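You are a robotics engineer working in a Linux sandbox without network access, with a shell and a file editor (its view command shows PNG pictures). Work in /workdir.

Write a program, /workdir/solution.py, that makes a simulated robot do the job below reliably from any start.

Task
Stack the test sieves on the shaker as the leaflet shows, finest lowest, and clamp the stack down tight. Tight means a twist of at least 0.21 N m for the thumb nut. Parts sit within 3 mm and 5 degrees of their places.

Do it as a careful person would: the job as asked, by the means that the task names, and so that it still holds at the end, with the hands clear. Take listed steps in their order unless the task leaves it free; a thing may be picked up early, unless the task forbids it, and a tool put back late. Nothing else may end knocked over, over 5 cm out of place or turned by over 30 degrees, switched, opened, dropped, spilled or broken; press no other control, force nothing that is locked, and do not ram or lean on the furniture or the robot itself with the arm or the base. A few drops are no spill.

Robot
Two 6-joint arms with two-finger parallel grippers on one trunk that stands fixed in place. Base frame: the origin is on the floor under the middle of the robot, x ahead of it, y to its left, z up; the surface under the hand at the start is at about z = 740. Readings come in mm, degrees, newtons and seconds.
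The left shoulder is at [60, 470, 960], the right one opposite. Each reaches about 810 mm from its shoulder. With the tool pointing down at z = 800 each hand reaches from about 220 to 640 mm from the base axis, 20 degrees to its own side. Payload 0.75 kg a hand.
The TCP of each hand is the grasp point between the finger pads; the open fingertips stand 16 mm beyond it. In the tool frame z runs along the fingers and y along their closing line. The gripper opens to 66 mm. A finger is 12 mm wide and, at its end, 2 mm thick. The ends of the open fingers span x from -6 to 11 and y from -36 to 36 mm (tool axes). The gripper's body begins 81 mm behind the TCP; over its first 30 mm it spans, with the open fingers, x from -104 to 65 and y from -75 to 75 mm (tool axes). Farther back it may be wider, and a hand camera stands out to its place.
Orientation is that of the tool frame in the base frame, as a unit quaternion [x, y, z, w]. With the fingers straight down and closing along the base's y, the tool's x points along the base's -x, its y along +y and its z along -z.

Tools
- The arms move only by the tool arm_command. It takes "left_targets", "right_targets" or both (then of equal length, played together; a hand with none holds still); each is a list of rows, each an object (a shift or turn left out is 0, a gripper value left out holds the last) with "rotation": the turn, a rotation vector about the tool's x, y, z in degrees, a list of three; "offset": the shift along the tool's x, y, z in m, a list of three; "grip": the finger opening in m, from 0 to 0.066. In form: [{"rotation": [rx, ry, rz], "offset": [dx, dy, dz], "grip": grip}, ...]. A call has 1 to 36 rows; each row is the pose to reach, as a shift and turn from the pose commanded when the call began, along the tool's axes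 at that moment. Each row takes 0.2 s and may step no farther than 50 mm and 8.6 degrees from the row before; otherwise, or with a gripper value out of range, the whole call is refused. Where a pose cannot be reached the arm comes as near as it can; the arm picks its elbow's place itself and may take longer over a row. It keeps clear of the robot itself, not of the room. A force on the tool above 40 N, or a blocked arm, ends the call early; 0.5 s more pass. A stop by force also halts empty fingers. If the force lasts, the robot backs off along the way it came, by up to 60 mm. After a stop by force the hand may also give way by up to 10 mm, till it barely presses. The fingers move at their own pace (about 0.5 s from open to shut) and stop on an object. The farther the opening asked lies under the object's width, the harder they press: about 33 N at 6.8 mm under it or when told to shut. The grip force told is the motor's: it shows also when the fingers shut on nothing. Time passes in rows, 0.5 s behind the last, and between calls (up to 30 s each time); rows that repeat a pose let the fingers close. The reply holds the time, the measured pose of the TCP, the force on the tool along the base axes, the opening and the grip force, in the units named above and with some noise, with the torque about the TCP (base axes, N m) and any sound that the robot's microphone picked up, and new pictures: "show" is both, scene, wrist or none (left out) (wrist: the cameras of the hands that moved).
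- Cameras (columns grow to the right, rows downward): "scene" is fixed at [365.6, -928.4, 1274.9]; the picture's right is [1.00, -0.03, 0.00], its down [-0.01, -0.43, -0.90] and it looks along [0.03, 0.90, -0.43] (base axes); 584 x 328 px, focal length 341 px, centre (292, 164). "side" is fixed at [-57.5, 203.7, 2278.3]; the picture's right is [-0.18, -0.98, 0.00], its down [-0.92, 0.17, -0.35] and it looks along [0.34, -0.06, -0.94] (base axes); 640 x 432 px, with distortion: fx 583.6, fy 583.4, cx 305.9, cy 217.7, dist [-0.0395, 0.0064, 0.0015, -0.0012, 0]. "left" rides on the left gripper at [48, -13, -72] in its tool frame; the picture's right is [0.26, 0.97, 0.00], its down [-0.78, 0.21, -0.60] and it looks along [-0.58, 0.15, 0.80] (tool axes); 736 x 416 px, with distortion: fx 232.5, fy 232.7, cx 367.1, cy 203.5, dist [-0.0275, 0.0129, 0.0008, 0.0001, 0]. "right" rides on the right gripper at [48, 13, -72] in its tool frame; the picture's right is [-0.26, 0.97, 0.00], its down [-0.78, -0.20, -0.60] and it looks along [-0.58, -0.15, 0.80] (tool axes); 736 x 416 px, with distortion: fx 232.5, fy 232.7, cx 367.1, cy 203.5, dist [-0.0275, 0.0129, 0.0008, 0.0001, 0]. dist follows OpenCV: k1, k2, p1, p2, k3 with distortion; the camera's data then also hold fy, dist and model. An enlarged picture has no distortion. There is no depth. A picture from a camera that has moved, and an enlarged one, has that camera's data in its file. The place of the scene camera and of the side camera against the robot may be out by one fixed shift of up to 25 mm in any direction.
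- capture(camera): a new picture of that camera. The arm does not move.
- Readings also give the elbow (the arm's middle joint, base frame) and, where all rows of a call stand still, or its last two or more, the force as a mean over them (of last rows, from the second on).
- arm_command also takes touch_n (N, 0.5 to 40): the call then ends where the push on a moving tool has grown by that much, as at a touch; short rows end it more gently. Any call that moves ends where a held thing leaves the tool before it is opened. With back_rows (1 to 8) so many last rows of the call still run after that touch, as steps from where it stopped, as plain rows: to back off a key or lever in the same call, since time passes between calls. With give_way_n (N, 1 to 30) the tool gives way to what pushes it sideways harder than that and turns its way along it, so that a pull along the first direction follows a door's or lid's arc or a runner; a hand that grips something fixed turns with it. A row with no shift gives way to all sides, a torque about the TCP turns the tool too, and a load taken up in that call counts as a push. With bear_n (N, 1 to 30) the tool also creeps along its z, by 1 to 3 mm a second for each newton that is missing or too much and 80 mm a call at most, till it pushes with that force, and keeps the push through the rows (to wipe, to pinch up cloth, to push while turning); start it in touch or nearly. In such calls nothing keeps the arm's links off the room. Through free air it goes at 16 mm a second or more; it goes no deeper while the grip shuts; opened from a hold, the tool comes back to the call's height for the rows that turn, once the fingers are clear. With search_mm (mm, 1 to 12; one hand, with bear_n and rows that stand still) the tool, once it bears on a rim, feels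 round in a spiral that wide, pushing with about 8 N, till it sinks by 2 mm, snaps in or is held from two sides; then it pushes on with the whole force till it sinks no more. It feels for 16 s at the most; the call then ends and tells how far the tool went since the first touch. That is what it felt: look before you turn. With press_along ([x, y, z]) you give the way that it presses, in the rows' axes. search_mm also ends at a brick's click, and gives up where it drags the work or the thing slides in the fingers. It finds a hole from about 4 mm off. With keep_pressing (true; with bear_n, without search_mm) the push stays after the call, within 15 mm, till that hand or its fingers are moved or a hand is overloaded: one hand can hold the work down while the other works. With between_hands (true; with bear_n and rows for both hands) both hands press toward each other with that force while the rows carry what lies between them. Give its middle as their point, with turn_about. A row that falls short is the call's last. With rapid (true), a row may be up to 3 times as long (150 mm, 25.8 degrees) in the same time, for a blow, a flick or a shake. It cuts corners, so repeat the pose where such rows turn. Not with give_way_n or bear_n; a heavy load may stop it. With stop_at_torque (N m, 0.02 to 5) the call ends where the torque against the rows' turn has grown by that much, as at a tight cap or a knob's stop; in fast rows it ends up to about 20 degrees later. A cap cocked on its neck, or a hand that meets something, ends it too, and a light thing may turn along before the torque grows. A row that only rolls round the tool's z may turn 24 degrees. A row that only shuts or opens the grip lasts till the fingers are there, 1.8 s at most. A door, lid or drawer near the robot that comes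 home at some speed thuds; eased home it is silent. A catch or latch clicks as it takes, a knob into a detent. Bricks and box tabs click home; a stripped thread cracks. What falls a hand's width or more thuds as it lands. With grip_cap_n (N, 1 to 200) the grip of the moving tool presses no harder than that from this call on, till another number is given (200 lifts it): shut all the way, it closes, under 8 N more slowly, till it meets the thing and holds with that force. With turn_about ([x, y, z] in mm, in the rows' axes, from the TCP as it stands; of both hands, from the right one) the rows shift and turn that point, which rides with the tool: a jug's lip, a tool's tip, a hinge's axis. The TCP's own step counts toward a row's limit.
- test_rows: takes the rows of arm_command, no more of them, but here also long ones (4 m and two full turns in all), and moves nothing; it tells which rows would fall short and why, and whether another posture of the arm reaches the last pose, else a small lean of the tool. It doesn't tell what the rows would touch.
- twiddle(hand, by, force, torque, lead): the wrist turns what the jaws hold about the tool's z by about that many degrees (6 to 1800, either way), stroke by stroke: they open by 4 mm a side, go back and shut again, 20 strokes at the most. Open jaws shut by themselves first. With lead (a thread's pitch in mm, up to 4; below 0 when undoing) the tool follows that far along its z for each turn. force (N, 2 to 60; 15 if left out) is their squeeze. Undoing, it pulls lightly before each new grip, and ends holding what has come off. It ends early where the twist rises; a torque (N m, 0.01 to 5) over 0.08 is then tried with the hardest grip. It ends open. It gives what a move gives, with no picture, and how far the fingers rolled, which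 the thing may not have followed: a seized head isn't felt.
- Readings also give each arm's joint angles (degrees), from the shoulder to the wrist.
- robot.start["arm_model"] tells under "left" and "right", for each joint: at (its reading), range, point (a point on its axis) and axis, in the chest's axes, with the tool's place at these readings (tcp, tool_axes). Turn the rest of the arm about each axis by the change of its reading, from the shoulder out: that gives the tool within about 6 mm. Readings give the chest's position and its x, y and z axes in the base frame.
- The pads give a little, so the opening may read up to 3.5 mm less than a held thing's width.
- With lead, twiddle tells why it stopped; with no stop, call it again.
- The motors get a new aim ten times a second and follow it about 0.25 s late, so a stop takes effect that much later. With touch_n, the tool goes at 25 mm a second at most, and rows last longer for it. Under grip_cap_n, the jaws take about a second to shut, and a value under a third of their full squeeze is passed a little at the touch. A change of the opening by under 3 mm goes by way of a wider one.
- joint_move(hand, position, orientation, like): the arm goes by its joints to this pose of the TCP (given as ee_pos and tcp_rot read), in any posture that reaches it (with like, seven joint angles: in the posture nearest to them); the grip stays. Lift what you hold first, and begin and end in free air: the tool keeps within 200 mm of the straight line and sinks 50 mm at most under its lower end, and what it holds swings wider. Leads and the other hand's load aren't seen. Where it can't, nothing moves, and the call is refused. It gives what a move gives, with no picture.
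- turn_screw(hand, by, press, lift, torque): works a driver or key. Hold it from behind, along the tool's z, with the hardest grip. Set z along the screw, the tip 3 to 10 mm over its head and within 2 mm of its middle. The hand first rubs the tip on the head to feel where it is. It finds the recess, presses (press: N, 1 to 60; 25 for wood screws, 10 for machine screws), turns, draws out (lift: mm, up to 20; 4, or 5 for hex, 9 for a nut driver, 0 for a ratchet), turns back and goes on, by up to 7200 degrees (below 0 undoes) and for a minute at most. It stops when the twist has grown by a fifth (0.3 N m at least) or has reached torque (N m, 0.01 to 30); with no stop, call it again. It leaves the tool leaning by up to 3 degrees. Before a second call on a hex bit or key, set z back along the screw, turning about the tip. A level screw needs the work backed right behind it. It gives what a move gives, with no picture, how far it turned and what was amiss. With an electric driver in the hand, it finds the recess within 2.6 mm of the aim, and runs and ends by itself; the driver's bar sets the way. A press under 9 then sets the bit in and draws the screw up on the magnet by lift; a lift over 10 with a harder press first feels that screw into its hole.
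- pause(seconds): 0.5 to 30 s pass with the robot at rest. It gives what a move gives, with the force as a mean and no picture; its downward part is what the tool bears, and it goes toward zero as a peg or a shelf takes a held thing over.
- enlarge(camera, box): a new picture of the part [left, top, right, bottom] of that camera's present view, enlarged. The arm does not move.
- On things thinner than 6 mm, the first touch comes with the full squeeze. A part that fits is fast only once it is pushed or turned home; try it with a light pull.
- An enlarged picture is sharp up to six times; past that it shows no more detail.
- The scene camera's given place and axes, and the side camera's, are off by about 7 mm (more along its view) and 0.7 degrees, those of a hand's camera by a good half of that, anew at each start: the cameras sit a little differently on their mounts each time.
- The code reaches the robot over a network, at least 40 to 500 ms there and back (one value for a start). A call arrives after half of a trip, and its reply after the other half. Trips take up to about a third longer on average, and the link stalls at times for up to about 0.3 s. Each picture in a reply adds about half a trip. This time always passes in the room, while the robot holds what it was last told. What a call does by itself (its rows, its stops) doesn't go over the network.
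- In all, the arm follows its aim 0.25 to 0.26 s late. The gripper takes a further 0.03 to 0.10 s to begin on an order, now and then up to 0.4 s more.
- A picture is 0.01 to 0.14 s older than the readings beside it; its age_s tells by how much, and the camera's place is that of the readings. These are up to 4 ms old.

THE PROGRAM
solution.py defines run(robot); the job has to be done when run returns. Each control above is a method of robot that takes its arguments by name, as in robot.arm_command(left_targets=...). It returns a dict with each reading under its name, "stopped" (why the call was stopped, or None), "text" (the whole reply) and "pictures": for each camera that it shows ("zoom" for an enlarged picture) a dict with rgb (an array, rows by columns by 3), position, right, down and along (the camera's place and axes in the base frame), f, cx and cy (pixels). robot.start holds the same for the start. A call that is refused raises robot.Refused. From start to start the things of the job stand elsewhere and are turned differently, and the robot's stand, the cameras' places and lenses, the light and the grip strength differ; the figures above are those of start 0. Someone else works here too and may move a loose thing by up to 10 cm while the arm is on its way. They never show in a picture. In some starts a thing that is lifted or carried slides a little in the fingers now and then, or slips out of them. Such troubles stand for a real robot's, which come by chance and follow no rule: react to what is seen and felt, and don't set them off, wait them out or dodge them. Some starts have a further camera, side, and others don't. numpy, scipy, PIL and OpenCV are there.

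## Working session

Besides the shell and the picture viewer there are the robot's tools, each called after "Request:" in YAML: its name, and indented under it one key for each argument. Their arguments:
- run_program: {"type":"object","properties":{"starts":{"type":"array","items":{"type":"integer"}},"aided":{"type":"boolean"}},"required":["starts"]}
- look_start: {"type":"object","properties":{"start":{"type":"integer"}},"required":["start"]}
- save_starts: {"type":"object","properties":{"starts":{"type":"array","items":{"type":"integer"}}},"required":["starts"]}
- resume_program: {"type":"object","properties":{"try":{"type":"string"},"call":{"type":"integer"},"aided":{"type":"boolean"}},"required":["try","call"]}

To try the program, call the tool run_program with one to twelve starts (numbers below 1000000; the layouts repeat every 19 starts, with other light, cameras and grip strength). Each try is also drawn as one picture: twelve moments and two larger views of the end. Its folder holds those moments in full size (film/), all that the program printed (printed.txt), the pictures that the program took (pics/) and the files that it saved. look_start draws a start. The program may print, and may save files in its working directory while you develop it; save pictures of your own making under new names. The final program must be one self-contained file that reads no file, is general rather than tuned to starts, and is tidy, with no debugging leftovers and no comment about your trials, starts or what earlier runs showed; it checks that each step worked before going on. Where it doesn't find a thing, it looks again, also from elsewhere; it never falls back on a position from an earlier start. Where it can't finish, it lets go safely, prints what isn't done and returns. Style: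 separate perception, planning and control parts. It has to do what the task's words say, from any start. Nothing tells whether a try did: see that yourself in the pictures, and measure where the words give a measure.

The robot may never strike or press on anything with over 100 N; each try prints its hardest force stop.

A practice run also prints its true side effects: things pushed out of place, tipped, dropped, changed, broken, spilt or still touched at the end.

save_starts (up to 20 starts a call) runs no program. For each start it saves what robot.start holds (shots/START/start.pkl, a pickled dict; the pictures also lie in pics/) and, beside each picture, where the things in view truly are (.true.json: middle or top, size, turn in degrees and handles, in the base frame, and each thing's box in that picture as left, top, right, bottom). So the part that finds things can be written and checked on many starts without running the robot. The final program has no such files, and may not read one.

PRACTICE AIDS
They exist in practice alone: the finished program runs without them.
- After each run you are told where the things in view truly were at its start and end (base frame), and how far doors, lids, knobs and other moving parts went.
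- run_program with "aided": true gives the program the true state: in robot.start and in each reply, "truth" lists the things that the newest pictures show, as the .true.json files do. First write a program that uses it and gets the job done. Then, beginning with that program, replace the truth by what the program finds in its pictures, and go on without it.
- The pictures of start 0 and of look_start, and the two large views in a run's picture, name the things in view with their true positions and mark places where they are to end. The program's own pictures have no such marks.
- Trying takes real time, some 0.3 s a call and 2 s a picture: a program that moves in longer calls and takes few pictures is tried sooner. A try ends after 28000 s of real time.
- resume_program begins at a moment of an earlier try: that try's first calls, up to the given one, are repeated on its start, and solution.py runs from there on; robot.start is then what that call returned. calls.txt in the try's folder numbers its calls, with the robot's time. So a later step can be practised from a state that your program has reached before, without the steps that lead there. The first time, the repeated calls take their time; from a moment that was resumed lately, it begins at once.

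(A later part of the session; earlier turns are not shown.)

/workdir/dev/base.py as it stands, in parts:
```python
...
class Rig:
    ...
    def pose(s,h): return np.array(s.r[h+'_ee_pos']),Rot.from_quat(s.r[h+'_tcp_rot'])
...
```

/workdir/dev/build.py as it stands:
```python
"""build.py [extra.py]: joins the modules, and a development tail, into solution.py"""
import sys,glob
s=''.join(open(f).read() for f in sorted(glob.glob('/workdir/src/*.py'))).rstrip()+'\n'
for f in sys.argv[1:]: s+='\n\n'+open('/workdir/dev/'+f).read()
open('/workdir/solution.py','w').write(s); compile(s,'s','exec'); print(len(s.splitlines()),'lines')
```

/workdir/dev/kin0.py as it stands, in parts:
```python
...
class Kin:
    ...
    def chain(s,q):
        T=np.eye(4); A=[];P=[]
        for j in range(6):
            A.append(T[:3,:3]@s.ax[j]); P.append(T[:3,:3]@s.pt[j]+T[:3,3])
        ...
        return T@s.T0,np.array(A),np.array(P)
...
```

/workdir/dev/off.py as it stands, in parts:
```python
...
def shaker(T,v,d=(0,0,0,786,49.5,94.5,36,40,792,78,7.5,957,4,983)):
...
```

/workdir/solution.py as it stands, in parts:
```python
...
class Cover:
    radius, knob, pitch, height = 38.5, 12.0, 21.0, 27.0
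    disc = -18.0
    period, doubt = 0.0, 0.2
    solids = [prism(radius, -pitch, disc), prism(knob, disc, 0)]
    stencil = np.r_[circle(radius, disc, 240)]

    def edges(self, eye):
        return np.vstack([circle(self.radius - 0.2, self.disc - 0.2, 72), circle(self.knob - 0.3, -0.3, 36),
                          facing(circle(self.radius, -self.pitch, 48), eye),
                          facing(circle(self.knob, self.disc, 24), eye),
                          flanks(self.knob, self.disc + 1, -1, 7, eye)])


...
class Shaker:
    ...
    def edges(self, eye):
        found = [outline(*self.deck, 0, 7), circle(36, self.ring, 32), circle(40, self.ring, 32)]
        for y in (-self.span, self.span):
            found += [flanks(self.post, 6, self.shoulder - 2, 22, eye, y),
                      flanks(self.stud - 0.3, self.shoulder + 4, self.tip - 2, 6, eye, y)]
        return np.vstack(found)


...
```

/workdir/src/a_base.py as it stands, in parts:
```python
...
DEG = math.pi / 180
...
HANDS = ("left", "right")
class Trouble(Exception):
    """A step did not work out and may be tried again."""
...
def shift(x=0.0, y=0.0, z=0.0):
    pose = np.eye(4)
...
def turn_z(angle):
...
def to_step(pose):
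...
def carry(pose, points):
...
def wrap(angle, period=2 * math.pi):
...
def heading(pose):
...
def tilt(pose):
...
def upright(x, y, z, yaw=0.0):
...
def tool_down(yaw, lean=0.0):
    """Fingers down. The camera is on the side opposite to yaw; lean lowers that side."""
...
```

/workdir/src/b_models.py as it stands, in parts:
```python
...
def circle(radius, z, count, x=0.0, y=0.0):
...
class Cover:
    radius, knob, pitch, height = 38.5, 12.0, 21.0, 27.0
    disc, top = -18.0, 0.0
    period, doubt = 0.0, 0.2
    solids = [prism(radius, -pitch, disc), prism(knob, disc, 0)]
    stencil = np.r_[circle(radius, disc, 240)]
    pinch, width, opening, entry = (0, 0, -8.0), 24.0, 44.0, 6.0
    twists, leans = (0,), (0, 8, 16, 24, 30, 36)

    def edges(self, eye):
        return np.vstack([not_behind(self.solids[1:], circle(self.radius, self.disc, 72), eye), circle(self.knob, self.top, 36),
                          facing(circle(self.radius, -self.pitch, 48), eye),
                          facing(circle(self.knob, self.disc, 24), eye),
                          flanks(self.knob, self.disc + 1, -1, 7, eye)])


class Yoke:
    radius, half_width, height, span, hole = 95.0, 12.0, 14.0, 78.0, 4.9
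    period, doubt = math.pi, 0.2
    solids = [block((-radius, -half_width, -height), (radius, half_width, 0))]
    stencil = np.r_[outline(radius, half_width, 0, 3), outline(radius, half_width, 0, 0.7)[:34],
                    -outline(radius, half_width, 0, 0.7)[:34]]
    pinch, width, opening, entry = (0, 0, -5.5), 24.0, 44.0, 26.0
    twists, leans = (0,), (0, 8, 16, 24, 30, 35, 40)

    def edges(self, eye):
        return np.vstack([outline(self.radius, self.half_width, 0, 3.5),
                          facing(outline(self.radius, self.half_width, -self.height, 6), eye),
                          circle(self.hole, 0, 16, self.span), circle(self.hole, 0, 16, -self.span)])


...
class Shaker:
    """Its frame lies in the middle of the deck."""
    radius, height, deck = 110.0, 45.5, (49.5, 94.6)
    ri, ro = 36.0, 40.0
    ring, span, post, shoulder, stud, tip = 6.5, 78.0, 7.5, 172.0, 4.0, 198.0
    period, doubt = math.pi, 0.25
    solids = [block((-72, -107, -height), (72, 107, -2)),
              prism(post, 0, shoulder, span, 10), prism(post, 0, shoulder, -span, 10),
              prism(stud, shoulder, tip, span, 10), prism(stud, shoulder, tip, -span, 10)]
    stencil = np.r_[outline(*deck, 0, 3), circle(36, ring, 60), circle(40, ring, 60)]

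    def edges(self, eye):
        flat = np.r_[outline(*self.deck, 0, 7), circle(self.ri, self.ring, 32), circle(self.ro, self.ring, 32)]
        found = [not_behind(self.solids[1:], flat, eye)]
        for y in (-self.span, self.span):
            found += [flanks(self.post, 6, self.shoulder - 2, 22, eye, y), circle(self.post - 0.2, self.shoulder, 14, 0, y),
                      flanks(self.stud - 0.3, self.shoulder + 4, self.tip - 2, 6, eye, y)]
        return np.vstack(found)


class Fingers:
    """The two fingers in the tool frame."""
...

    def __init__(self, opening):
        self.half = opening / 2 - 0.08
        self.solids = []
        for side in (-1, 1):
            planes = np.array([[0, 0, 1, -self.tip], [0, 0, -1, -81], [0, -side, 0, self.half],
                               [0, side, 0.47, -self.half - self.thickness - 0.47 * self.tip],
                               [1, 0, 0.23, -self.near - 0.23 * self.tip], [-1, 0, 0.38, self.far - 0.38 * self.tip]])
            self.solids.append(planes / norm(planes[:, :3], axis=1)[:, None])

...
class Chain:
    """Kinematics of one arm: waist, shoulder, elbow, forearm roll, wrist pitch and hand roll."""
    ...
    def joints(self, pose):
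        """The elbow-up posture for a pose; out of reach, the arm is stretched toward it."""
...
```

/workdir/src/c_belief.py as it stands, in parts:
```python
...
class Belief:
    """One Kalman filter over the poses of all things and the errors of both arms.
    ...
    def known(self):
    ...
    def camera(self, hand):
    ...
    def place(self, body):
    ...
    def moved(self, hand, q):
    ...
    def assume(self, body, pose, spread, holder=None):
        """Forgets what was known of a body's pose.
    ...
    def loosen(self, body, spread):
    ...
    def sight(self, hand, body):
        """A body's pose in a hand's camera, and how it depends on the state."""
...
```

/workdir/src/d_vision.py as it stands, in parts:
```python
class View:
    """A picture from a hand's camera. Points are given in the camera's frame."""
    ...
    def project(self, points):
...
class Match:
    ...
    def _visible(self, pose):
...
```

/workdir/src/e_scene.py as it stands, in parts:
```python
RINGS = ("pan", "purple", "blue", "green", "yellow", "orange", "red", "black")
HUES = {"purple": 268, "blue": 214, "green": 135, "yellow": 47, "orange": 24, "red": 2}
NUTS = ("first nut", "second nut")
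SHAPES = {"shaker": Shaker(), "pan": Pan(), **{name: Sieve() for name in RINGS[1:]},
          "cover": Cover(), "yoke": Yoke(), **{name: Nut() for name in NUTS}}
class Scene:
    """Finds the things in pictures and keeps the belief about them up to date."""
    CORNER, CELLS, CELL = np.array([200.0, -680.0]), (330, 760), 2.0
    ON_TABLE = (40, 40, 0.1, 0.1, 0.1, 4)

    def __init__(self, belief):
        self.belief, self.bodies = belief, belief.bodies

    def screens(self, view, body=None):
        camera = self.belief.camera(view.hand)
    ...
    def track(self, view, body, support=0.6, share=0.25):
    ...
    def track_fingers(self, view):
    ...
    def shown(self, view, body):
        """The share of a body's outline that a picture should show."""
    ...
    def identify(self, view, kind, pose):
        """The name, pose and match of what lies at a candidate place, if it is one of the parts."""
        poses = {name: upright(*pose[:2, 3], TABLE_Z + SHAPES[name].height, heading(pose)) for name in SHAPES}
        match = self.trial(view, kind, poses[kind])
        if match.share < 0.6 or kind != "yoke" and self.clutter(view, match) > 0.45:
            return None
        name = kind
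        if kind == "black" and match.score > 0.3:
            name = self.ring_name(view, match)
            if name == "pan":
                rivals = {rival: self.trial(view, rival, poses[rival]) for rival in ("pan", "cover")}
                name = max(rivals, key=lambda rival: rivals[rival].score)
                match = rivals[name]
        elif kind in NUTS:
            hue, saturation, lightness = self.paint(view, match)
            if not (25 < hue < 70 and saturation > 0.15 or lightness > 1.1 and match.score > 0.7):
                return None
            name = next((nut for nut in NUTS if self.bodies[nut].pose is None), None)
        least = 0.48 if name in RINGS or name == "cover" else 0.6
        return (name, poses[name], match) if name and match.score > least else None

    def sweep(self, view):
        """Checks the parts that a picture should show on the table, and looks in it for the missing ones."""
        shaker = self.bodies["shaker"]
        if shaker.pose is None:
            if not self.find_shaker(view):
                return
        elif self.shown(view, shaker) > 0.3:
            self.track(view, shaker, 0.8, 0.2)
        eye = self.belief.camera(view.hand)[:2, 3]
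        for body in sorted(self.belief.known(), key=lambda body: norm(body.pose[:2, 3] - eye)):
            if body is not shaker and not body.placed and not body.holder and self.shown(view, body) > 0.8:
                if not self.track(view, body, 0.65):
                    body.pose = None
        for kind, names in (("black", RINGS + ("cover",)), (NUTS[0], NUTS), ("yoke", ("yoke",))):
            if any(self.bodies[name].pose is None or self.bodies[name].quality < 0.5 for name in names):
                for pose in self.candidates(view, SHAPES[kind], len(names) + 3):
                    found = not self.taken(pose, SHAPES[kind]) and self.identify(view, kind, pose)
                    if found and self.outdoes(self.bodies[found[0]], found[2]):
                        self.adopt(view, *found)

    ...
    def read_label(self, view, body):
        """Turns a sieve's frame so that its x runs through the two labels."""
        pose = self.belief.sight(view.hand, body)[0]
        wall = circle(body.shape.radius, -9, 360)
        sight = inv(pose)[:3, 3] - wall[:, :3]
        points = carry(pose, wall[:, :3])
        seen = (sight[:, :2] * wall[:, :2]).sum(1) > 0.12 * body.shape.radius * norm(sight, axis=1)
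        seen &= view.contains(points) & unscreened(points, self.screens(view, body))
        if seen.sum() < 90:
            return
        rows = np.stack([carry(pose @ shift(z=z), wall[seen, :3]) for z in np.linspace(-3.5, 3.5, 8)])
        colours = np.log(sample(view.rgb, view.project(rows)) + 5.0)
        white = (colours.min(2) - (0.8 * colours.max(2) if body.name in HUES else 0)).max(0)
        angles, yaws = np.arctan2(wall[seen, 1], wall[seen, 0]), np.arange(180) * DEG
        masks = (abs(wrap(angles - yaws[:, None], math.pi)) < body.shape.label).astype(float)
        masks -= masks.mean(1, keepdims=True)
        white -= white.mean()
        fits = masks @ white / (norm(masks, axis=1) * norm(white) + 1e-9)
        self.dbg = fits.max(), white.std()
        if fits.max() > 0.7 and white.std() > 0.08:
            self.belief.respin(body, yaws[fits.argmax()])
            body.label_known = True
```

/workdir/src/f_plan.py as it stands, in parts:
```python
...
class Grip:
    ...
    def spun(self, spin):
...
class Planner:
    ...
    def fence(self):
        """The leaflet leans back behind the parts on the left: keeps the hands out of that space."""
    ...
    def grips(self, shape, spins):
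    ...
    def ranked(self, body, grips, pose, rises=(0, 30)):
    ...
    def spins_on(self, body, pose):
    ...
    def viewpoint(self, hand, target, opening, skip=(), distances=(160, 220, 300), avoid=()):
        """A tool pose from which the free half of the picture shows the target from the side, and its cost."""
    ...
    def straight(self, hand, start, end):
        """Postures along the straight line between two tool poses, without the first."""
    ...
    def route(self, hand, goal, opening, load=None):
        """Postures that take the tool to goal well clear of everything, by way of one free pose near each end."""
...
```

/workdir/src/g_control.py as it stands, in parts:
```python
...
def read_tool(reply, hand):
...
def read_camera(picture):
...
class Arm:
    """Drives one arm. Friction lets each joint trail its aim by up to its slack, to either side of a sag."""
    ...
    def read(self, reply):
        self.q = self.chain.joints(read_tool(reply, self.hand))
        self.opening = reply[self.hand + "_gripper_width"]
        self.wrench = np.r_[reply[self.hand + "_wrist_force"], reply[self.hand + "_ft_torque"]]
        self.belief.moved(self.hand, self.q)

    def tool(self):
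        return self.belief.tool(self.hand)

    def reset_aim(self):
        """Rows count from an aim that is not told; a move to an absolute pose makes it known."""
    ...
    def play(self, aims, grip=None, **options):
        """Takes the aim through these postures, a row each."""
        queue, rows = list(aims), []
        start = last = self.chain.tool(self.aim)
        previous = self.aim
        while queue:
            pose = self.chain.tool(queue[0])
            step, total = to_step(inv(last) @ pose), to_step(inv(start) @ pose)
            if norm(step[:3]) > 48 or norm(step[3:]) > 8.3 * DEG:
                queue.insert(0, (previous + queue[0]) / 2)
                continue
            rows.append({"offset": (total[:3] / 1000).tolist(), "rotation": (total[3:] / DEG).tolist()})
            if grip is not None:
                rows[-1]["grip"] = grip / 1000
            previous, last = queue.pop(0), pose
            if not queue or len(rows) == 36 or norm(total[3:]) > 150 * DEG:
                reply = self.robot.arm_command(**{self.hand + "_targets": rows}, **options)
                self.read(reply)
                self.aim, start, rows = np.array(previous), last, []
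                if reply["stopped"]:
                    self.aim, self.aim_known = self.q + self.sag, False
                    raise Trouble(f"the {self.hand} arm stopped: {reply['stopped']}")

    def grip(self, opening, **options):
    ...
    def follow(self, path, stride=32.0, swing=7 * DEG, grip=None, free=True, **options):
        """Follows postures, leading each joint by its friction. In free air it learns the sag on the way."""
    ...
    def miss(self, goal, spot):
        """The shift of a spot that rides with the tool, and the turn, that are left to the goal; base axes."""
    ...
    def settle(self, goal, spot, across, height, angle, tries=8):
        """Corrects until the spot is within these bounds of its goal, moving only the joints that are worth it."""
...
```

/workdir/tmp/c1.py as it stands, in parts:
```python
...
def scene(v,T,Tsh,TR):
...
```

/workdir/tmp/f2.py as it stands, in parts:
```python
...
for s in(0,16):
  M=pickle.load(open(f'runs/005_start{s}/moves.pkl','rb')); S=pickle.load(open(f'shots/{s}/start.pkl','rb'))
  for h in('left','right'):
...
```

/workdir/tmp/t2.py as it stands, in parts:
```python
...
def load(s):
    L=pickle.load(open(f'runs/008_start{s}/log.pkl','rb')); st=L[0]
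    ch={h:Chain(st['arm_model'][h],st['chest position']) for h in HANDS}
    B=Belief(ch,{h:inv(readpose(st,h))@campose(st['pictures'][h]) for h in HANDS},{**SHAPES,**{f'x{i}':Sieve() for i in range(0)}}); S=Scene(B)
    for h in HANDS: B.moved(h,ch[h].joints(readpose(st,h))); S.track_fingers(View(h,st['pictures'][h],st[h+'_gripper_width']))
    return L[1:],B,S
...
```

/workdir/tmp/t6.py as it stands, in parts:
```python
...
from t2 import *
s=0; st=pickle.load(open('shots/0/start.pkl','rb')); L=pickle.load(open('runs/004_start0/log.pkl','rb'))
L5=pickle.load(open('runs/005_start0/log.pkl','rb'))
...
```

```bash
cd /workdir && cat >> src/g_control.py <<'E'
class Eyes:
    """Takes pictures with the hands' cameras."""
    AHEAD = (160, 0, 576, 235)

    def __init__(self, robot, arms):
        self.robot, self.arms = robot, arms
        self.lenses = {hand: View(hand, robot.start["pictures"][hand], arms[hand].opening) for hand in HANDS}

    def picture(self, hand, box=None):
        arm = self.arms[hand]
        if box is None:
            picture = self.robot.capture(camera=hand)["pictures"][hand]
        else:
            picture = self.robot.enlarge(camera=hand, box=[int(round(edge)) for edge in box])["pictures"]["zoom"]
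        arm.stand_at(read_camera(picture) @ inv(arm.belief.mounts[hand]))
        return View(hand, picture, arm.opening)

    def on(self, hand, *bodies):
        """An enlarged picture that takes in these bodies."""
        lens, belief = self.lenses[hand], self.arms[hand].belief
        points = np.vstack([carry(belief.sight(hand, body)[0], body.shape.stencil[:, :3] - (0, 0, depth))
                            for body in bodies for depth in (0, body.shape.height)])
        pixels = np.clip(lens.project(points), 0, lens.size)
        low, high = pixels.min(0) - 16, pixels.max(0) + 16
        least = points[:, 2].min() / lens.focal[0]
        size = lens.size * np.clip(((high - low) / lens.size).max(), min(0.25 / least, 0.6), 1)
        corner = np.clip((low + high - size) / 2, 0, lens.size - size)
        return self.picture(hand, [*corner, *(corner + size)] if size[0] < 0.9 * lens.size[0] else None)


E
python - <<'E'
import re
p='/workdir/src/g_control.py'; s=open(p).read()
s=s.replace('''        self.q = self.chain.joints(read_tool(reply, self.hand))
        self.opening = reply[self.hand + "_gripper_width"]
        self.wrench = np.r_[reply[self.hand + "_wrist_force"], reply[self.hand + "_ft_torque"]]
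        self.belief.moved(self.hand, self.q)
''','''        self.opening = reply[self.hand + "_gripper_width"]
        self.wrench = np.r_[reply[self.hand + "_wrist_force"], reply[self.hand + "_ft_torque"]]
        self.stand_at(read_tool(reply, self.hand))

    def stand_at(self, pose):
        self.q = self.chain.joints(pose)
        self.belief.moved(self.hand, self.q)
''')
open(p,'w').write(s)
p='/workdir/src/b_models.py'; s=open(p).read()
s=s.replace("    disc, top = -18.0, 0.0\n","    disc = -18.0\n").replace("circle(self.knob, self.top, 36)","circle(self.knob, 0, 36)")
s=s.replace("    ri, ro = 36.0, 40.0\n","").replace("circle(self.ri, self.ring, 32), circle(self.ro, self.ring, 32)","circle(36, self.ring, 32), circle(40, self.ring, 32)")
open(p,'w').write(s)
p='/workdir/src/e_scene.py'; s=open(p).read()
s=s.replace("        self.dbg = fits.max(), white.std()\n","").replace("if fits.max() > 0.7 and white.std() > 0.08:","if fits.max() > 0.7 and white.std() > 0.1:")
s=s.replace('''NUTS = ("first nut", "second nut")
''','''STACK = RINGS + ("cover",)
NUTS = ("first nut", "second nut")
''').replace('(("black", RINGS + ("cover",)),','(("black", STACK),').replace('name in RINGS or name == "cover"','name in STACK')
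open(p,'w').write(s)
E
cat > src/h_job.py <<'E'
# --------------------------------------------------------------------- job

class Job:
    STATIONS = [("left", 440, 110, 10), ("left", 335, 110, 0), ("left", 335, 480, 0), ("left", 440, 480, 10),
                ("right", 335, -290, 0), ("right", 440, -290, 10), ("right", 335, -110, 0), ("right", 410, -110, 10),
                ("left", 440, 300, 10), ("left", 335, 300, 0), ("right", 440, -470, 10), ("right", 335, -470, 0)]
    SIDE = {"left": 1, "right": -1}

    def __init__(self, robot):
        start = robot.start
        self.robot = robot
        self.belief = Belief({hand: Chain(start["arm_model"][hand], start["chest position"]) for hand in HANDS},
                             {hand: inv(read_tool(start, hand)) @ read_camera(start["pictures"][hand]) for hand in HANDS}, SHAPES)
        self.bodies, self.scene, self.planner = self.belief.bodies, Scene(self.belief), Planner(self.belief)
        self.shaker = self.bodies["shaker"]
        self.arms = {hand: Arm(robot, hand, self.belief) for hand in HANDS}
        self.eyes = Eyes(robot, self.arms)
        self.parked = set()

    # Moving

    def go(self, hand, goal, opening=None):
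        """Takes one hand to a pose by a free way, after getting the other out of the way."""
        for other in set(HANDS) - {hand} - self.parked:
            self.park(other)
        self.parked.discard(hand)
        self.travel(self.arms[hand], goal, opening)

    def travel(self, arm, goal, opening=None):
        if not arm.aim_known:
            arm.reset_aim()
        arm.follow(self.planner.route(arm.hand, goal, max(opening or 0, arm.opening), arm.load), grip=opening)

    def park(self, hand):
        self.travel(self.arms[hand], shift(320, 430 * self.SIDE[hand], 1080) @ tool_down(0))
        self.parked.add(hand)

    def slide(self, arm, goal, stride=12.0, **options):
        """Takes a hand straight to a pose nearby."""
        arm.follow(self.planner.straight(arm.hand, arm.tool(), goal), stride, **options)

    def rise(self, arm, height, **options):
        self.slide(arm, shift(z=height) @ arm.tool(), **options)

    # Looking

    def survey(self, wanted):
        """Looks over the table, from one station after another, until these things are found."""
        for attempt, (hand, x, y, lean) in itertools.product(range(2), self.STATIONS):
            if all(body.pose is not None for body in wanted):
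                break
            self.go(hand, shift(x + 30 * attempt, y, 1060 - lean) @ tool_down(-self.SIDE[hand] * (15 - 30 * attempt) * DEG, lean * DEG), 4)
            view = self.eyes.picture(hand, Eyes.AHEAD)
            self.scene.sweep(view)
            self.read_labels(view)
            if self.shaker.pose is not None:
                self.planner.fence()

    def read_labels(self, view):
        for name in RINGS[1:]:
            body = self.bodies[name]
            if body.pose is not None and not (body.label_known or body.placed or body.holder) and self.scene.shown(view, body) > 0.8:
                self.scene.read_label(view, body)

    def inspect(self, body):
        """Looks at a sieve from the side, to find its labels."""
        eyes = []
        while body.name in RINGS[1:] and not body.label_known and len(eyes) < 2:
            (cost, tool), hand = min(((self.planner.viewpoint(hand, body.pose[:3, 3], 4, (body,), avoid=eyes), hand) for hand in HANDS),
                                     key=lambda option: option[0][0])
            if tool is None:
                return
            self.go(hand, tool, 4)
            eyes.append(self.belief.camera(hand)[:3, 3])
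            view = self.eyes.on(hand, body)
            self.find_again(view, body)
            self.scene.read_label(view, body)

    def find_again(self, view, body):
        """Tracks a part that should stand on the table, or gives it up for lost."""
        if not self.scene.track(view, body, 0.65):
            body.pose = None
            self.scene.sweep(self.eyes.picture(view.hand))
            raise Trouble(f"the {body.name} is not where it was")

    def check_load(self, arm, view):
        """Measures how the held part lies in the fingers now."""
        for spread, support in (((0.7, 0.7, 0.7, 1.5, 1.5, 1), 0.75), ((3, 3, 4, 9, 9, 4), 0.7)):
            self.belief.loosen(arm.load, spread)
            if self.scene.track(view, arm.load, support):
                return
        raise Trouble(f"the {arm.load.name} is not in the hand")

    def track_stack(self, view):
        for body in [self.shaker] + [body for body in self.belief.known() if body.placed and not body.holder][-2:]:
            self.scene.track(view, body, 0.7, 0.08)

    # Picking and placing

    def pick(self, body, grip):
        arm, spot = self.arms[grip.hand], np.array([Fingers.middle, 0, Fingers.tip - 5])
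        spin = grip.spin - heading(body.pose)

        def goal(rise):
            return shift(z=rise) @ grip.spun(heading(body.pose) + spin).tool(body.pose)

        self.go(grip.hand, goal(45), body.shape.opening)
        self.find_again(self.eyes.on(arm.hand, body), body)
        self.slide(arm, goal(18))
        self.find_again(self.eyes.on(arm.hand, body), body)
        arm.settle(goal(18), spot, 2.5, 4, 2 * DEG, 3)
        self.slide(arm, goal(0), 8)
        arm.settle(goal(0), spot, 1.0, 1.0, 1.2 * DEG, 4)
        arm.grip(0)
        arm.load, body.placed = body, False
        self.belief.assume(body, inv(arm.tool()) @ body.pose, (1.2, 1.2, 0.8, 1.5, 1.5, 0.7), arm.hand)
        self.rise(arm, 22)
        self.check_load(arm, self.eyes.on(arm.hand, body))

    def release(self, arm, rest, spread):
        """Opens the fingers and lifts them off the part, which should stay at rest."""
        body = arm.load
        arm.grip(body.shape.opening)
        arm.load = None
        self.belief.assume(body, rest, spread)
        self.rise(arm, 30)
        return self.scene.track(self.eyes.on(arm.hand, body), body, 0.65)

    def set_down(self, arm, spot):
        body = arm.load
        self.go(arm.hand, shift(z=20) @ spot @ inv(body.pose))
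        self.check_load(arm, self.eyes.on(arm.hand, body))
        self.slide(arm, shift(z=3) @ spot @ inv(body.pose))
        self.slide(arm, shift(z=-3) @ spot @ inv(body.pose), 4, free=False)
        now = self.belief.place(body)
        if not self.release(arm, upright(*now[:2, 3], spot[2, 3], heading(now)), (2, 2, 0.1, 0.1, 0.1, 1)):
            body.pose = None

    def seat(self, body, yaw=0.0):
        """Where a part of the stack, or the yoke, belongs; yaw counts from the shaker's x."""
        order = STACK + ("yoke",)
        below = [self.bodies[name] for name in order[:order.index(body.name)]]
        height = Shaker.ring + sum(part.shape.pitch for part in below + [body])
        off = np.zeros(2)
        if below and body.name in STACK:
            off = (inv(self.shaker.pose) @ below[-1].pose)[:2, 3]
            off *= max(0, 1 - 0.25 / (norm(off) + 1e-9))
        return self.shaker.pose @ upright(*off, height, yaw)

    def line_up(self, arm, goal, across, angle):
        """Brings the held part to goal(), looking and correcting until a look finds it there."""
        body = arm.load
        for looks in range(8):
            view = self.eyes.on(arm.hand, body)
            self.check_load(arm, view)
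            self.track_stack(view)
            tool, spot = goal() @ inv(body.pose), carry(body.pose, np.array([0, 0, -body.shape.height]))
            if arm.settle(tool, spot, across, 1.5, angle, 0) or arm.settle(tool, spot, 0.7 * across, 1.2, 0.8 * angle) and looks:
                return

    def insert(self, arm, yaw):
        body = arm.load
        entry = body.shape.entry

        def goal(rise):
            return shift(z=rise) @ self.seat(body, yaw)

        self.go(arm.hand, goal(entry + 16) @ inv(body.pose))
        view = self.eyes.on(arm.hand, body)
        self.check_load(arm, view)
        self.track_stack(view)
        self.slide(arm, goal(entry + 3.5) @ inv(body.pose))
        self.line_up(arm, lambda: goal(entry + 3), 0.5, 0.8 * DEG)
        self.slide(arm, goal(-2) @ inv(body.pose), 4, free=False)
        seen = self.release(arm, goal(0), (1, 1, 2, 2.5, 2.5, 1))
        off = inv(goal(0)) @ body.pose
        if not seen or abs(off[2, 3]) > 1.5 or tilt(off) > 2.2 * DEG:
            raise Trouble(f"the {body.name} does not sit in its place")
        self.belief.assume(body, goal(0) @ upright(*off[:2, 3], 0, heading(off)), (0.25, 0.25, 0.1, 0.1, 0.1, 0.3))
        body.placed = True

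    def stack(self, body):
        seat = self.seat(body, 90 * DEG if body.name == "yoke" else 0)
        rises = (0, body.shape.entry + 16)
        endings = self.planner.ranked(body, self.planner.grips(body.shape, self.planner.spins_on(body, seat)), seat, rises)
        for _ in range(10):
            try:
                self.survey([body])
                self.inspect(body)
                move = self.planner.move(body, seat, endings)
                arm, yaw = self.arms[move.grip.hand], heading(body.pose) + move.turn
                self.pick(body, move.grip)
                if move.spot is not None:
                    self.set_down(arm, move.spot @ turn_z(yaw))
                    continue
                self.insert(arm, yaw - heading(self.shaker.pose))
                return
            except Trouble as trouble:
                print(trouble)
                raise
        raise Trouble(f"the {body.name} is not in its place")

    def begin(self):
        for hand in HANDS:
            self.scene.track_fingers(self.eyes.lenses[hand])
        self.survey(self.bodies.values())

    def run(self):
        self.begin()
        for name in STACK + ("yoke",):
            self.stack(self.bodies[name])


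def run(robot):
    Job(robot).run()
E
sed -i 's/    radius, half_width, height, span, hole = 95.0, 12.0, 14.0, 78.0, 4.9/    radius, half_width, height, pitch, span, hole = 95.0, 12.0, 14.0, 14.0, 78.0, 4.9/' src/b_models.py
cat > dev/spy.py <<'E'
# ---- development harness
import pickle, time, traceback, os, sys
np.set_printoptions(precision=2, suppress=True, linewidth=200)
LOG = open('log.txt', 'w'); G = dict(calls=0, view=None, n=0, job=None, t=0.0, truth=None, moves=[])
def log(*a): print('[%d %.0fs]' % (G['calls'], G['t']), *a, file=LOG, flush=True)
def sixs(T): s = to_step(T); return np.r_[s[:3], s[3:] / DEG]
class Spy:
    def __init__(self, robot): self.r = robot; self.start = robot.start; self.Refused = robot.Refused
    def __getattr__(self, name):
        f = getattr(self.r, name)
        def call(**k):
            r = f(**k); G['calls'] += 1; G['t'] = r.get('time', G['t']); G['last'] = r
            if r.get('truth'): G['truth'] = r['truth']
            if name not in ('capture', 'enlarge'):
                G['moves'].append((G['calls'], name, k, {a: b for a, b in r.items() if a not in ('pictures', 'truth')}))
                extra = [l for l in r['text'].splitlines() if not l.startswith(('time', 'left_', 'right_', 'chest'))]
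                if r.get('stopped') or extra: log('   REPLY', name, r.get('stopped'), extra)
            return r
        return call
def state(job):
    B = job.belief
    return dict(errors={h: B.errors[h].copy() for h in HANDS}, postures=dict(B.postures), cov=B.cov.copy(), mounts=B.mounts,
                chains={h: dict(B.chains[h].__dict__) for h in HANDS},
                bodies={n: {k: v for k, v in b.__dict__.items() if k != 'shape'} for n, b in B.bodies.items()},
                arms={h: {k: (v.name if k == 'load' and v else v) for k, v in a.__dict__.items() if k not in ('robot', 'belief', 'chain')} for h, a in job.arms.items()},
                job={k: v for k, v in job.__dict__.items() if isinstance(v, (set, dict, list, int, float)) and k not in ('bodies', 'arms')}, calls=G['calls'])
def flush_view():
    v = G['view']
    if v is None: return
    im = np.ascontiguousarray(((v.rgb[:, :, ::-1] / 255.) ** .7 * 255).astype(np.uint8))
    for P, col in v.marks:
        for u in v.project(P):
            if abs(u).max() < 1e4: x, y = int(round(u[0])), int(round(u[1])); cv2.rectangle(im, (x, y), (x + 1, y), col, -1)
    cv2.putText(im, str(v.n), (4, 16), 0, .6, (0, 255, 255), 2)
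    cv2.imwrite('o%03d.jpg' % v.n, im); G['view'] = None
def hook(cls, name):
    def deco(f):
        old = getattr(cls, name); setattr(cls, name, lambda self, *a, **k: f(old, self, *a, **k))
    return deco
@hook(Eyes, 'picture')
def _(old, self, hand, box=None):
    flush_view(); v = old(self, hand, box); G['n'] += 1; v.n = G['n']; v.marks = []; G['view'] = v
    pickle.dump(dict(hand=hand, png=cv2.imencode('.png', v.rgb)[1], f=v.focal, c=v.centre, dist=v.dist, opening=v.opening, state=state(G['job']), truth=G['truth']), open('s%03d.pkl' % v.n, 'wb'))
    log('  look', v.n, hand, None if box is None else np.round(box)); return v
@hook(Scene, 'match')
def _(old, self, view, body, within=None):
    m = old(self, view, body, within); G['m'] = m; return m
@hook(Scene, 'track')
def _(old, self, view, body, *a, **k):
    ok = old(self, view, body, *a, **k); m = G['m']; sh = m.share
    log('    track', body.name, 'OK' if ok else 'FAIL', 'sup %.2f sh %.2f sc %.2f' % (m.support, sh, m.score), sixs(inv(m.expected) @ m.pose))
    if hasattr(view, 'marks') and np.isfinite(m.score): view.marks.append((carry(m.pose, m._visible(m.pose)[:, :3]), (0, 255, 0) if ok else (0, 0, 255)))
    return ok
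@hook(Scene, 'adopt')
def _(old, self, view, name, pose, m):
    old(self, view, name, pose, m); log('    adopt', name, self.bodies[name].pose[:3, 3], 'sc %.2f' % m.score)
    if hasattr(view, 'marks'): view.marks.append((carry(m.pose, m._visible(m.pose)[:, :3]), (255, 255, 0)))
@hook(Arm, 'settle')
def _(old, self, goal, spot, across, height, angle, tries=8):
    m0 = self.miss(goal, spot); c = G['calls']; ok = old(self, goal, spot, across, height, angle, tries); m1 = self.miss(goal, spot); d = np.array([1, 1, 1, DEG, DEG, DEG])
    log('  settle', ok, G['calls'] - c, m0 / d, '->', m1 / d); return ok
@hook(Planner, 'move')
def _(old, self, body, *a):
    t = time.process_time(); m = old(self, body, *a); g = m.grip
    log('MOVE', body.name, 'label' if body.label_known else '', g.hand, 'twist %.0f lean %.0f spin %.0f turn %.0f cost %.1f' % (g.twist / DEG, g.lean / DEG, g.spin / DEG, wrap(m.turn) / DEG, m.cost), None if m.spot is None else m.spot[:2, 3], '%.1fs' % (time.process_time() - t)); return m
@hook(Job, 'slide')
def _(old, self, arm, goal, *a, **k):
    old(self, arm, goal, *a, **k); spot = np.zeros(3) if arm.load is None else arm.load.pose[:3, 3]
    log('  slide', arm.miss(goal, spot) / np.array([1, 1, 1, DEG, DEG, DEG]), 'F', arm.wrench, 'w', arm.opening)
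@hook(Job, 'release')
def _(old, self, arm, rest, spread):
    body = arm.load; log(' release', body.name, sixs(inv(rest) @ self.belief.place(body))); ok = old(self, arm, rest, spread); log(' rests', ok, sixs(inv(rest) @ body.pose)); return ok
for _n in ('pick', 'insert', 'set_down', 'inspect', 'survey', 'park', 'stack'):
    def _h(old, self, *a, _n=_n, **k):
        if _n == 'stack': pickle.dump(state(self), open('mark_%s.pkl' % a[0].name.replace(' ', '_'), 'wb'))
        if _n not in ('survey', 'inspect'): log(' ' + _n, *[getattr(x, 'name', getattr(x, 'hand', x if isinstance(x, str) else '')) for x in a])
        return old(self, *a, **k)
    hook(Job, _n)(_h)
@hook(Job, '__init__')
def _(old, self, robot):
    G['job'] = self; old(self, robot)
def restore(job, S):
    B = job.belief; B.errors = S['errors']; B.postures = S['postures']; B.cov = S['cov']; B.mounts = S['mounts']
    for n, d in S['bodies'].items(): B.bodies[n].__dict__.update(d)
    for h, d in S['arms'].items():
        job.arms[h].__dict__.update(d); job.arms[h].load = B.bodies[d['load']] if d['load'] else None
    job.__dict__.update(S['job']); G['calls'] = S['calls']
    if job.shaker.pose is not None: job.planner.fence()
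def resumed(robot, folder, mark):
    robot.start = pickle.load(open(folder + '/start.pkl', 'rb')); job = Job(robot); restore(job, pickle.load(open('%s/mark_%s.pkl' % (folder, mark), 'rb'))); return job
_run = run; main = _run
def run(robot):
    spy = Spy(robot); t = time.process_time()
    try: main(spy)
    except Exception: log(traceback.format_exc()); print(traceback.format_exc()[-600:])
    finally:
        flush_view(); pickle.dump(G['moves'], open('moves.pkl', 'wb')); pickle.dump(spy.start, open('start.pkl', 'wb')); log('END cpu %.0f' % (time.process_time() - t))
        if G['job']: pickle.dump(state(G['job']), open('mark_end.pkl', 'wb'))
E
python dev/build.py spy.py
cat > tmp/p1.py <<'E'
import sys; sys.path.insert(0,'tmp')
from t2 import *
for s in map(int,sys.argv[1:]):
    L,B,S=load(s)
    class J(Job):
        def __init__(s): pass
    j=J(); j.belief=B; j.bodies=B.bodies; j.scene=S; j.shaker=B.bodies['shaker']; P=j.planner=Planner(B)
    for i in (2,1,4,3,7,6):
        v=view(B,L[i]); S.sweep(v); j.read_labels(v)
    P.fence(); print('start',s,j.shaker.pose[:2,3],heading(j.shaker.pose)/DEG)
    for n in STACK+('yoke',):
        b=B.bodies[n]
        if b.pose is None: b.pose=j.seat(b); continue
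        t=time.time(); seat=j.seat(b,90*DEG if n=='yoke' else 0)
        E=P.ranked(b,P.grips(b.shape,P.spins_on(b,seat)),seat,(0,b.shape.entry+16)); t1=time.time()-t
        for k in range(4):
            t=time.time()
            try: m=P.move(b,seat,E)
            except Trouble as e: print(n,e); break
            g=m.grip
            print(n,'L' if b.label_known else ' ',b.pose[:2,3].round(),len(E),'%.1f'%E[0][0],g.hand,'twist %.0f lean %.0f spin %.0f turn %.0f cost %.1f' % (g.twist / DEG, g.lean / DEG, g.spin / DEG, wrap(m.turn) / DEG, m.cost), None if m.spot is None else m.spot[:2, 3].round(),'%.1fs %.1fs'%(t1,time.time()-t))
            if m.spot is None: break
            b.pose=m.spot@turn_z(heading(b.pose)+m.turn)
        b.pose=seat; b.placed=True
E
export OMP_NUM_THREADS=1; python tmp/p1.py 19 > tmp/o1 2>&1 & python tmp/p1.py 21 > tmp/o2 2>&1; wait; cat tmp/o1 tmp/o2
```

```text
1553 lines
start 19 [494.26  92.05] -0.6064574287220901
pan   [415. 399.] 27 1.4 left twist 90 lean -10 spin 270 turn -121 cost 1.5 None 0.4s 0.6s
purple L [ 494. -105.] 27 1.9 right twist 90 lean 7 spin 277 turn 53 cost 2.4 [319. -43.] 0.4s 0.6s
purple L [319. -43.] 27 1.9 left twist 90 lean -10 spin 450 turn 59 cost 2.2 None 0.4s 0.1s
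blue L [340. 267.] 31 1.6 left twist 90 lean 0 spin 312 turn -133 cost 1.7 None 0.4s 0.1s
green L [ 563. -236.] 38 1.5 right twist 90 lean 0 spin 236 turn 64 cost 1.8 [319. -43.] 0.4s 0.6s
green L [319. -43.] 38 1.5 left twist 90 lean 14 spin 540 turn 59 cost 1.7 None 0.4s 0.1s
yellow L [591. 255.] 49 1.2 left twist 90 lean 0 spin 464 turn 105 cost 2.2 None 0.4s 0.1s
orange   [ 381. -231.] 50 1.2 right twist -90 lean 0 spin 135 turn 15 cost 1.5 [319. -43.] 0.4s 0.9s
orange   [319. -43.] 50 1.2 left twist 90 lean 7 spin 150 turn 74 cost 1.4 None 0.4s 0.6s
red L [467. 274.] 48 1.2 left twist -90 lean 0 spin 388 turn 121 cost 1.2 None 0.4s 0.2s
black   [345.  81.] 49 1.2 left twist 90 lean 0 spin 210 turn -61 cost 1.2 None 0.3s 1.2s
cover   [558. 440.] 31 1.4 left twist 0 lean 16 spin 0 turn -16 cost 1.7 None 0.1s 0.8s
yoke   [ 444. -385.] 4 1.2 right twist 0 lean 0 spin 323 turn 142 cost 1.8 [319. -43.] 0.0s 0.4s
yoke   [319. -43.] 4 1.2 left twist 0 lean 24 spin 285 turn -16 cost 1.7 None 0.0s 0.0s
start 21 [490.09 184.37] -0.48902192372316133
pan   [532. 543.] 36 1.3 left twist 90 lean 0 spin 270 turn -90 cost 1.3 None 0.7s 0.8s
purple   [344.  -2.] 41 1.6 left twist 90 lean 0 spin 150 turn 30 cost 1.7 None 0.6s 0.7s
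blue L [449. 422.] 55 1.3 left twist 90 lean 0 spin 239 turn -60 cost 1.3 None 0.6s 0.2s
green L [ 554. -131.] 71 1.2 right twist -90 lean 14 spin 518 turn -23 cost 2.0 [315.   4.] 0.7s 1.6s
green L [315.   4.] 71 1.2 left twist 90 lean 0 spin 510 turn 30 cost 1.3 None 0.7s 0.1s
yellow   [591. 402.] 100 0.9 left twist 90 lean 0 spin 210 turn -0 cost 0.9 None 0.7s 0.9s
orange L [ 351. -114.] 112 0.9 right twist 90 lean 0 spin 305 turn -20 cost 1.0 [315.   4.] 0.7s 1.4s
orange L [315.   4.] 112 0.9 left twist 90 lean 0 spin 540 turn 30 cost 0.9 None 0.7s 0.2s
red L [408. 560.] 140 0.9 left twist 90 lean 0 spin 256 turn -31 cost 0.9 None 0.7s 0.2s
black L [463.  -6.] 173 0.9 left twist 90 lean -10 spin 466 turn 89 cost 3.2 None 0.6s 0.0s
cover   [582. 675.] 96 0.8 left twist 0 lean 8 spin 30 turn -60 cost 1.1 None 0.3s 1.1s
yoke   [ 410. -280.] 9 0.5 right twist 0 lean 0 spin 69 turn 51 cost 1.1 [315.   4.] 0.0s 0.5s
yoke   [315.   4.] 9 0.5 left twist 0 lean 8 spin 300 turn -30 cost 0.7 None 0.0s 0.0s
```

Request:
run_program:
  starts: [0]
  aided: true

```text
start 0: the program ran to its end; ended at 125 s after 96 calls; force stops 0; side effects: none; picture: runs/009_start0/film.png
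truly, at the start (base frame, mm): catch pan middle [408.0, 396.0, 752.0], turned 129.0 degrees; test sieve middle [492.0, -106.0, 752.0], turned -23.0 degrees; test sieve middle [334.0, 263.0, 752.0], turned -137.0 degrees; test sieve middle [561.0, -237.0, 752.0], turned 145.0 degrees; test sieve middle [585.0, 254.0, 752.0], turned -15.0 degrees; test sieve middle [380.0, -232.0, 752.0], turned 4.0 degrees; test sieve middle [461.0, 272.0, 752.0], turned -30.0 degrees; test sieve middle [341.0, 77.0, 752.0], turned -62.0 degrees; sieve cover middle [550.0, 438.0, 753.0], turned 21.0 degrees; clamp yoke middle [444.0, -385.0, 747.0], turned 144.0 degrees; thumb nut middle [621.0, 72.0, 749.0], turned -150.0 degrees; thumb nut middle [302.0, -266.0, 749.0], turned -118.0 degrees
truly, at the end (base frame, mm): catch pan middle [490.0, 90.0, 798.0], turned 8.0 degrees; test sieve middle [347.0, 80.0, 776.0], turned 85.0 degrees; test sieve middle [334.0, 263.0, 752.0], turned -137.0 degrees; test sieve middle [561.0, -237.0, 752.0], turned 145.0 degrees; test sieve middle [585.0, 254.0, 752.0], turned -15.0 degrees; test sieve middle [380.0, -232.0, 752.0], turned 4.0 degrees; test sieve middle [461.0, 272.0, 752.0], turned -30.0 degrees; test sieve middle [340.0, 77.0, 752.0], turned -62.0 degrees; sieve cover middle [550.0, 438.0, 753.0], turned 21.0 degrees; clamp yoke middle [444.0, -385.0, 747.0], turned 144.0 degrees; thumb nut middle [621.0, 72.0, 749.0], turned -150.0 degrees; thumb nut middle [302.0, -266.0, 749.0], turned -118.0 degrees
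the left arm stopped: stopped in row 15 (left hand): the held thing left the tool; the commanded pose is now the measured one
, in travel
    arm.follow(self.planner.route(arm.hand, goal, max(opening or 0, arm.opening), arm.load), grip=opening)
    ~~~~~~~~~~^^^^^^^^^^^^^^^^^^^^^^^^^^^^^^^^^^^^^^^^^^^^^^^^^^^^^^^^^^^^^^^^^^^^^^^^^^^^^^^^^^^^^^^^^^^^
  File "solution.py", line 1179, in follow
    self.play(aims, grip, **options)
    ~~~~~~~~~^^^^^^^^^^^^^^^^^^^^^^^
  File "solution.py", line 1152, in play
    raise Trouble(f"the {self.hand} arm stopped: {reply['stopped']}")
<run_path>.Trouble: the left arm stopped: stopped in row 15 (left hand): the held thing left the tool; the commanded pose is now the measured one
```

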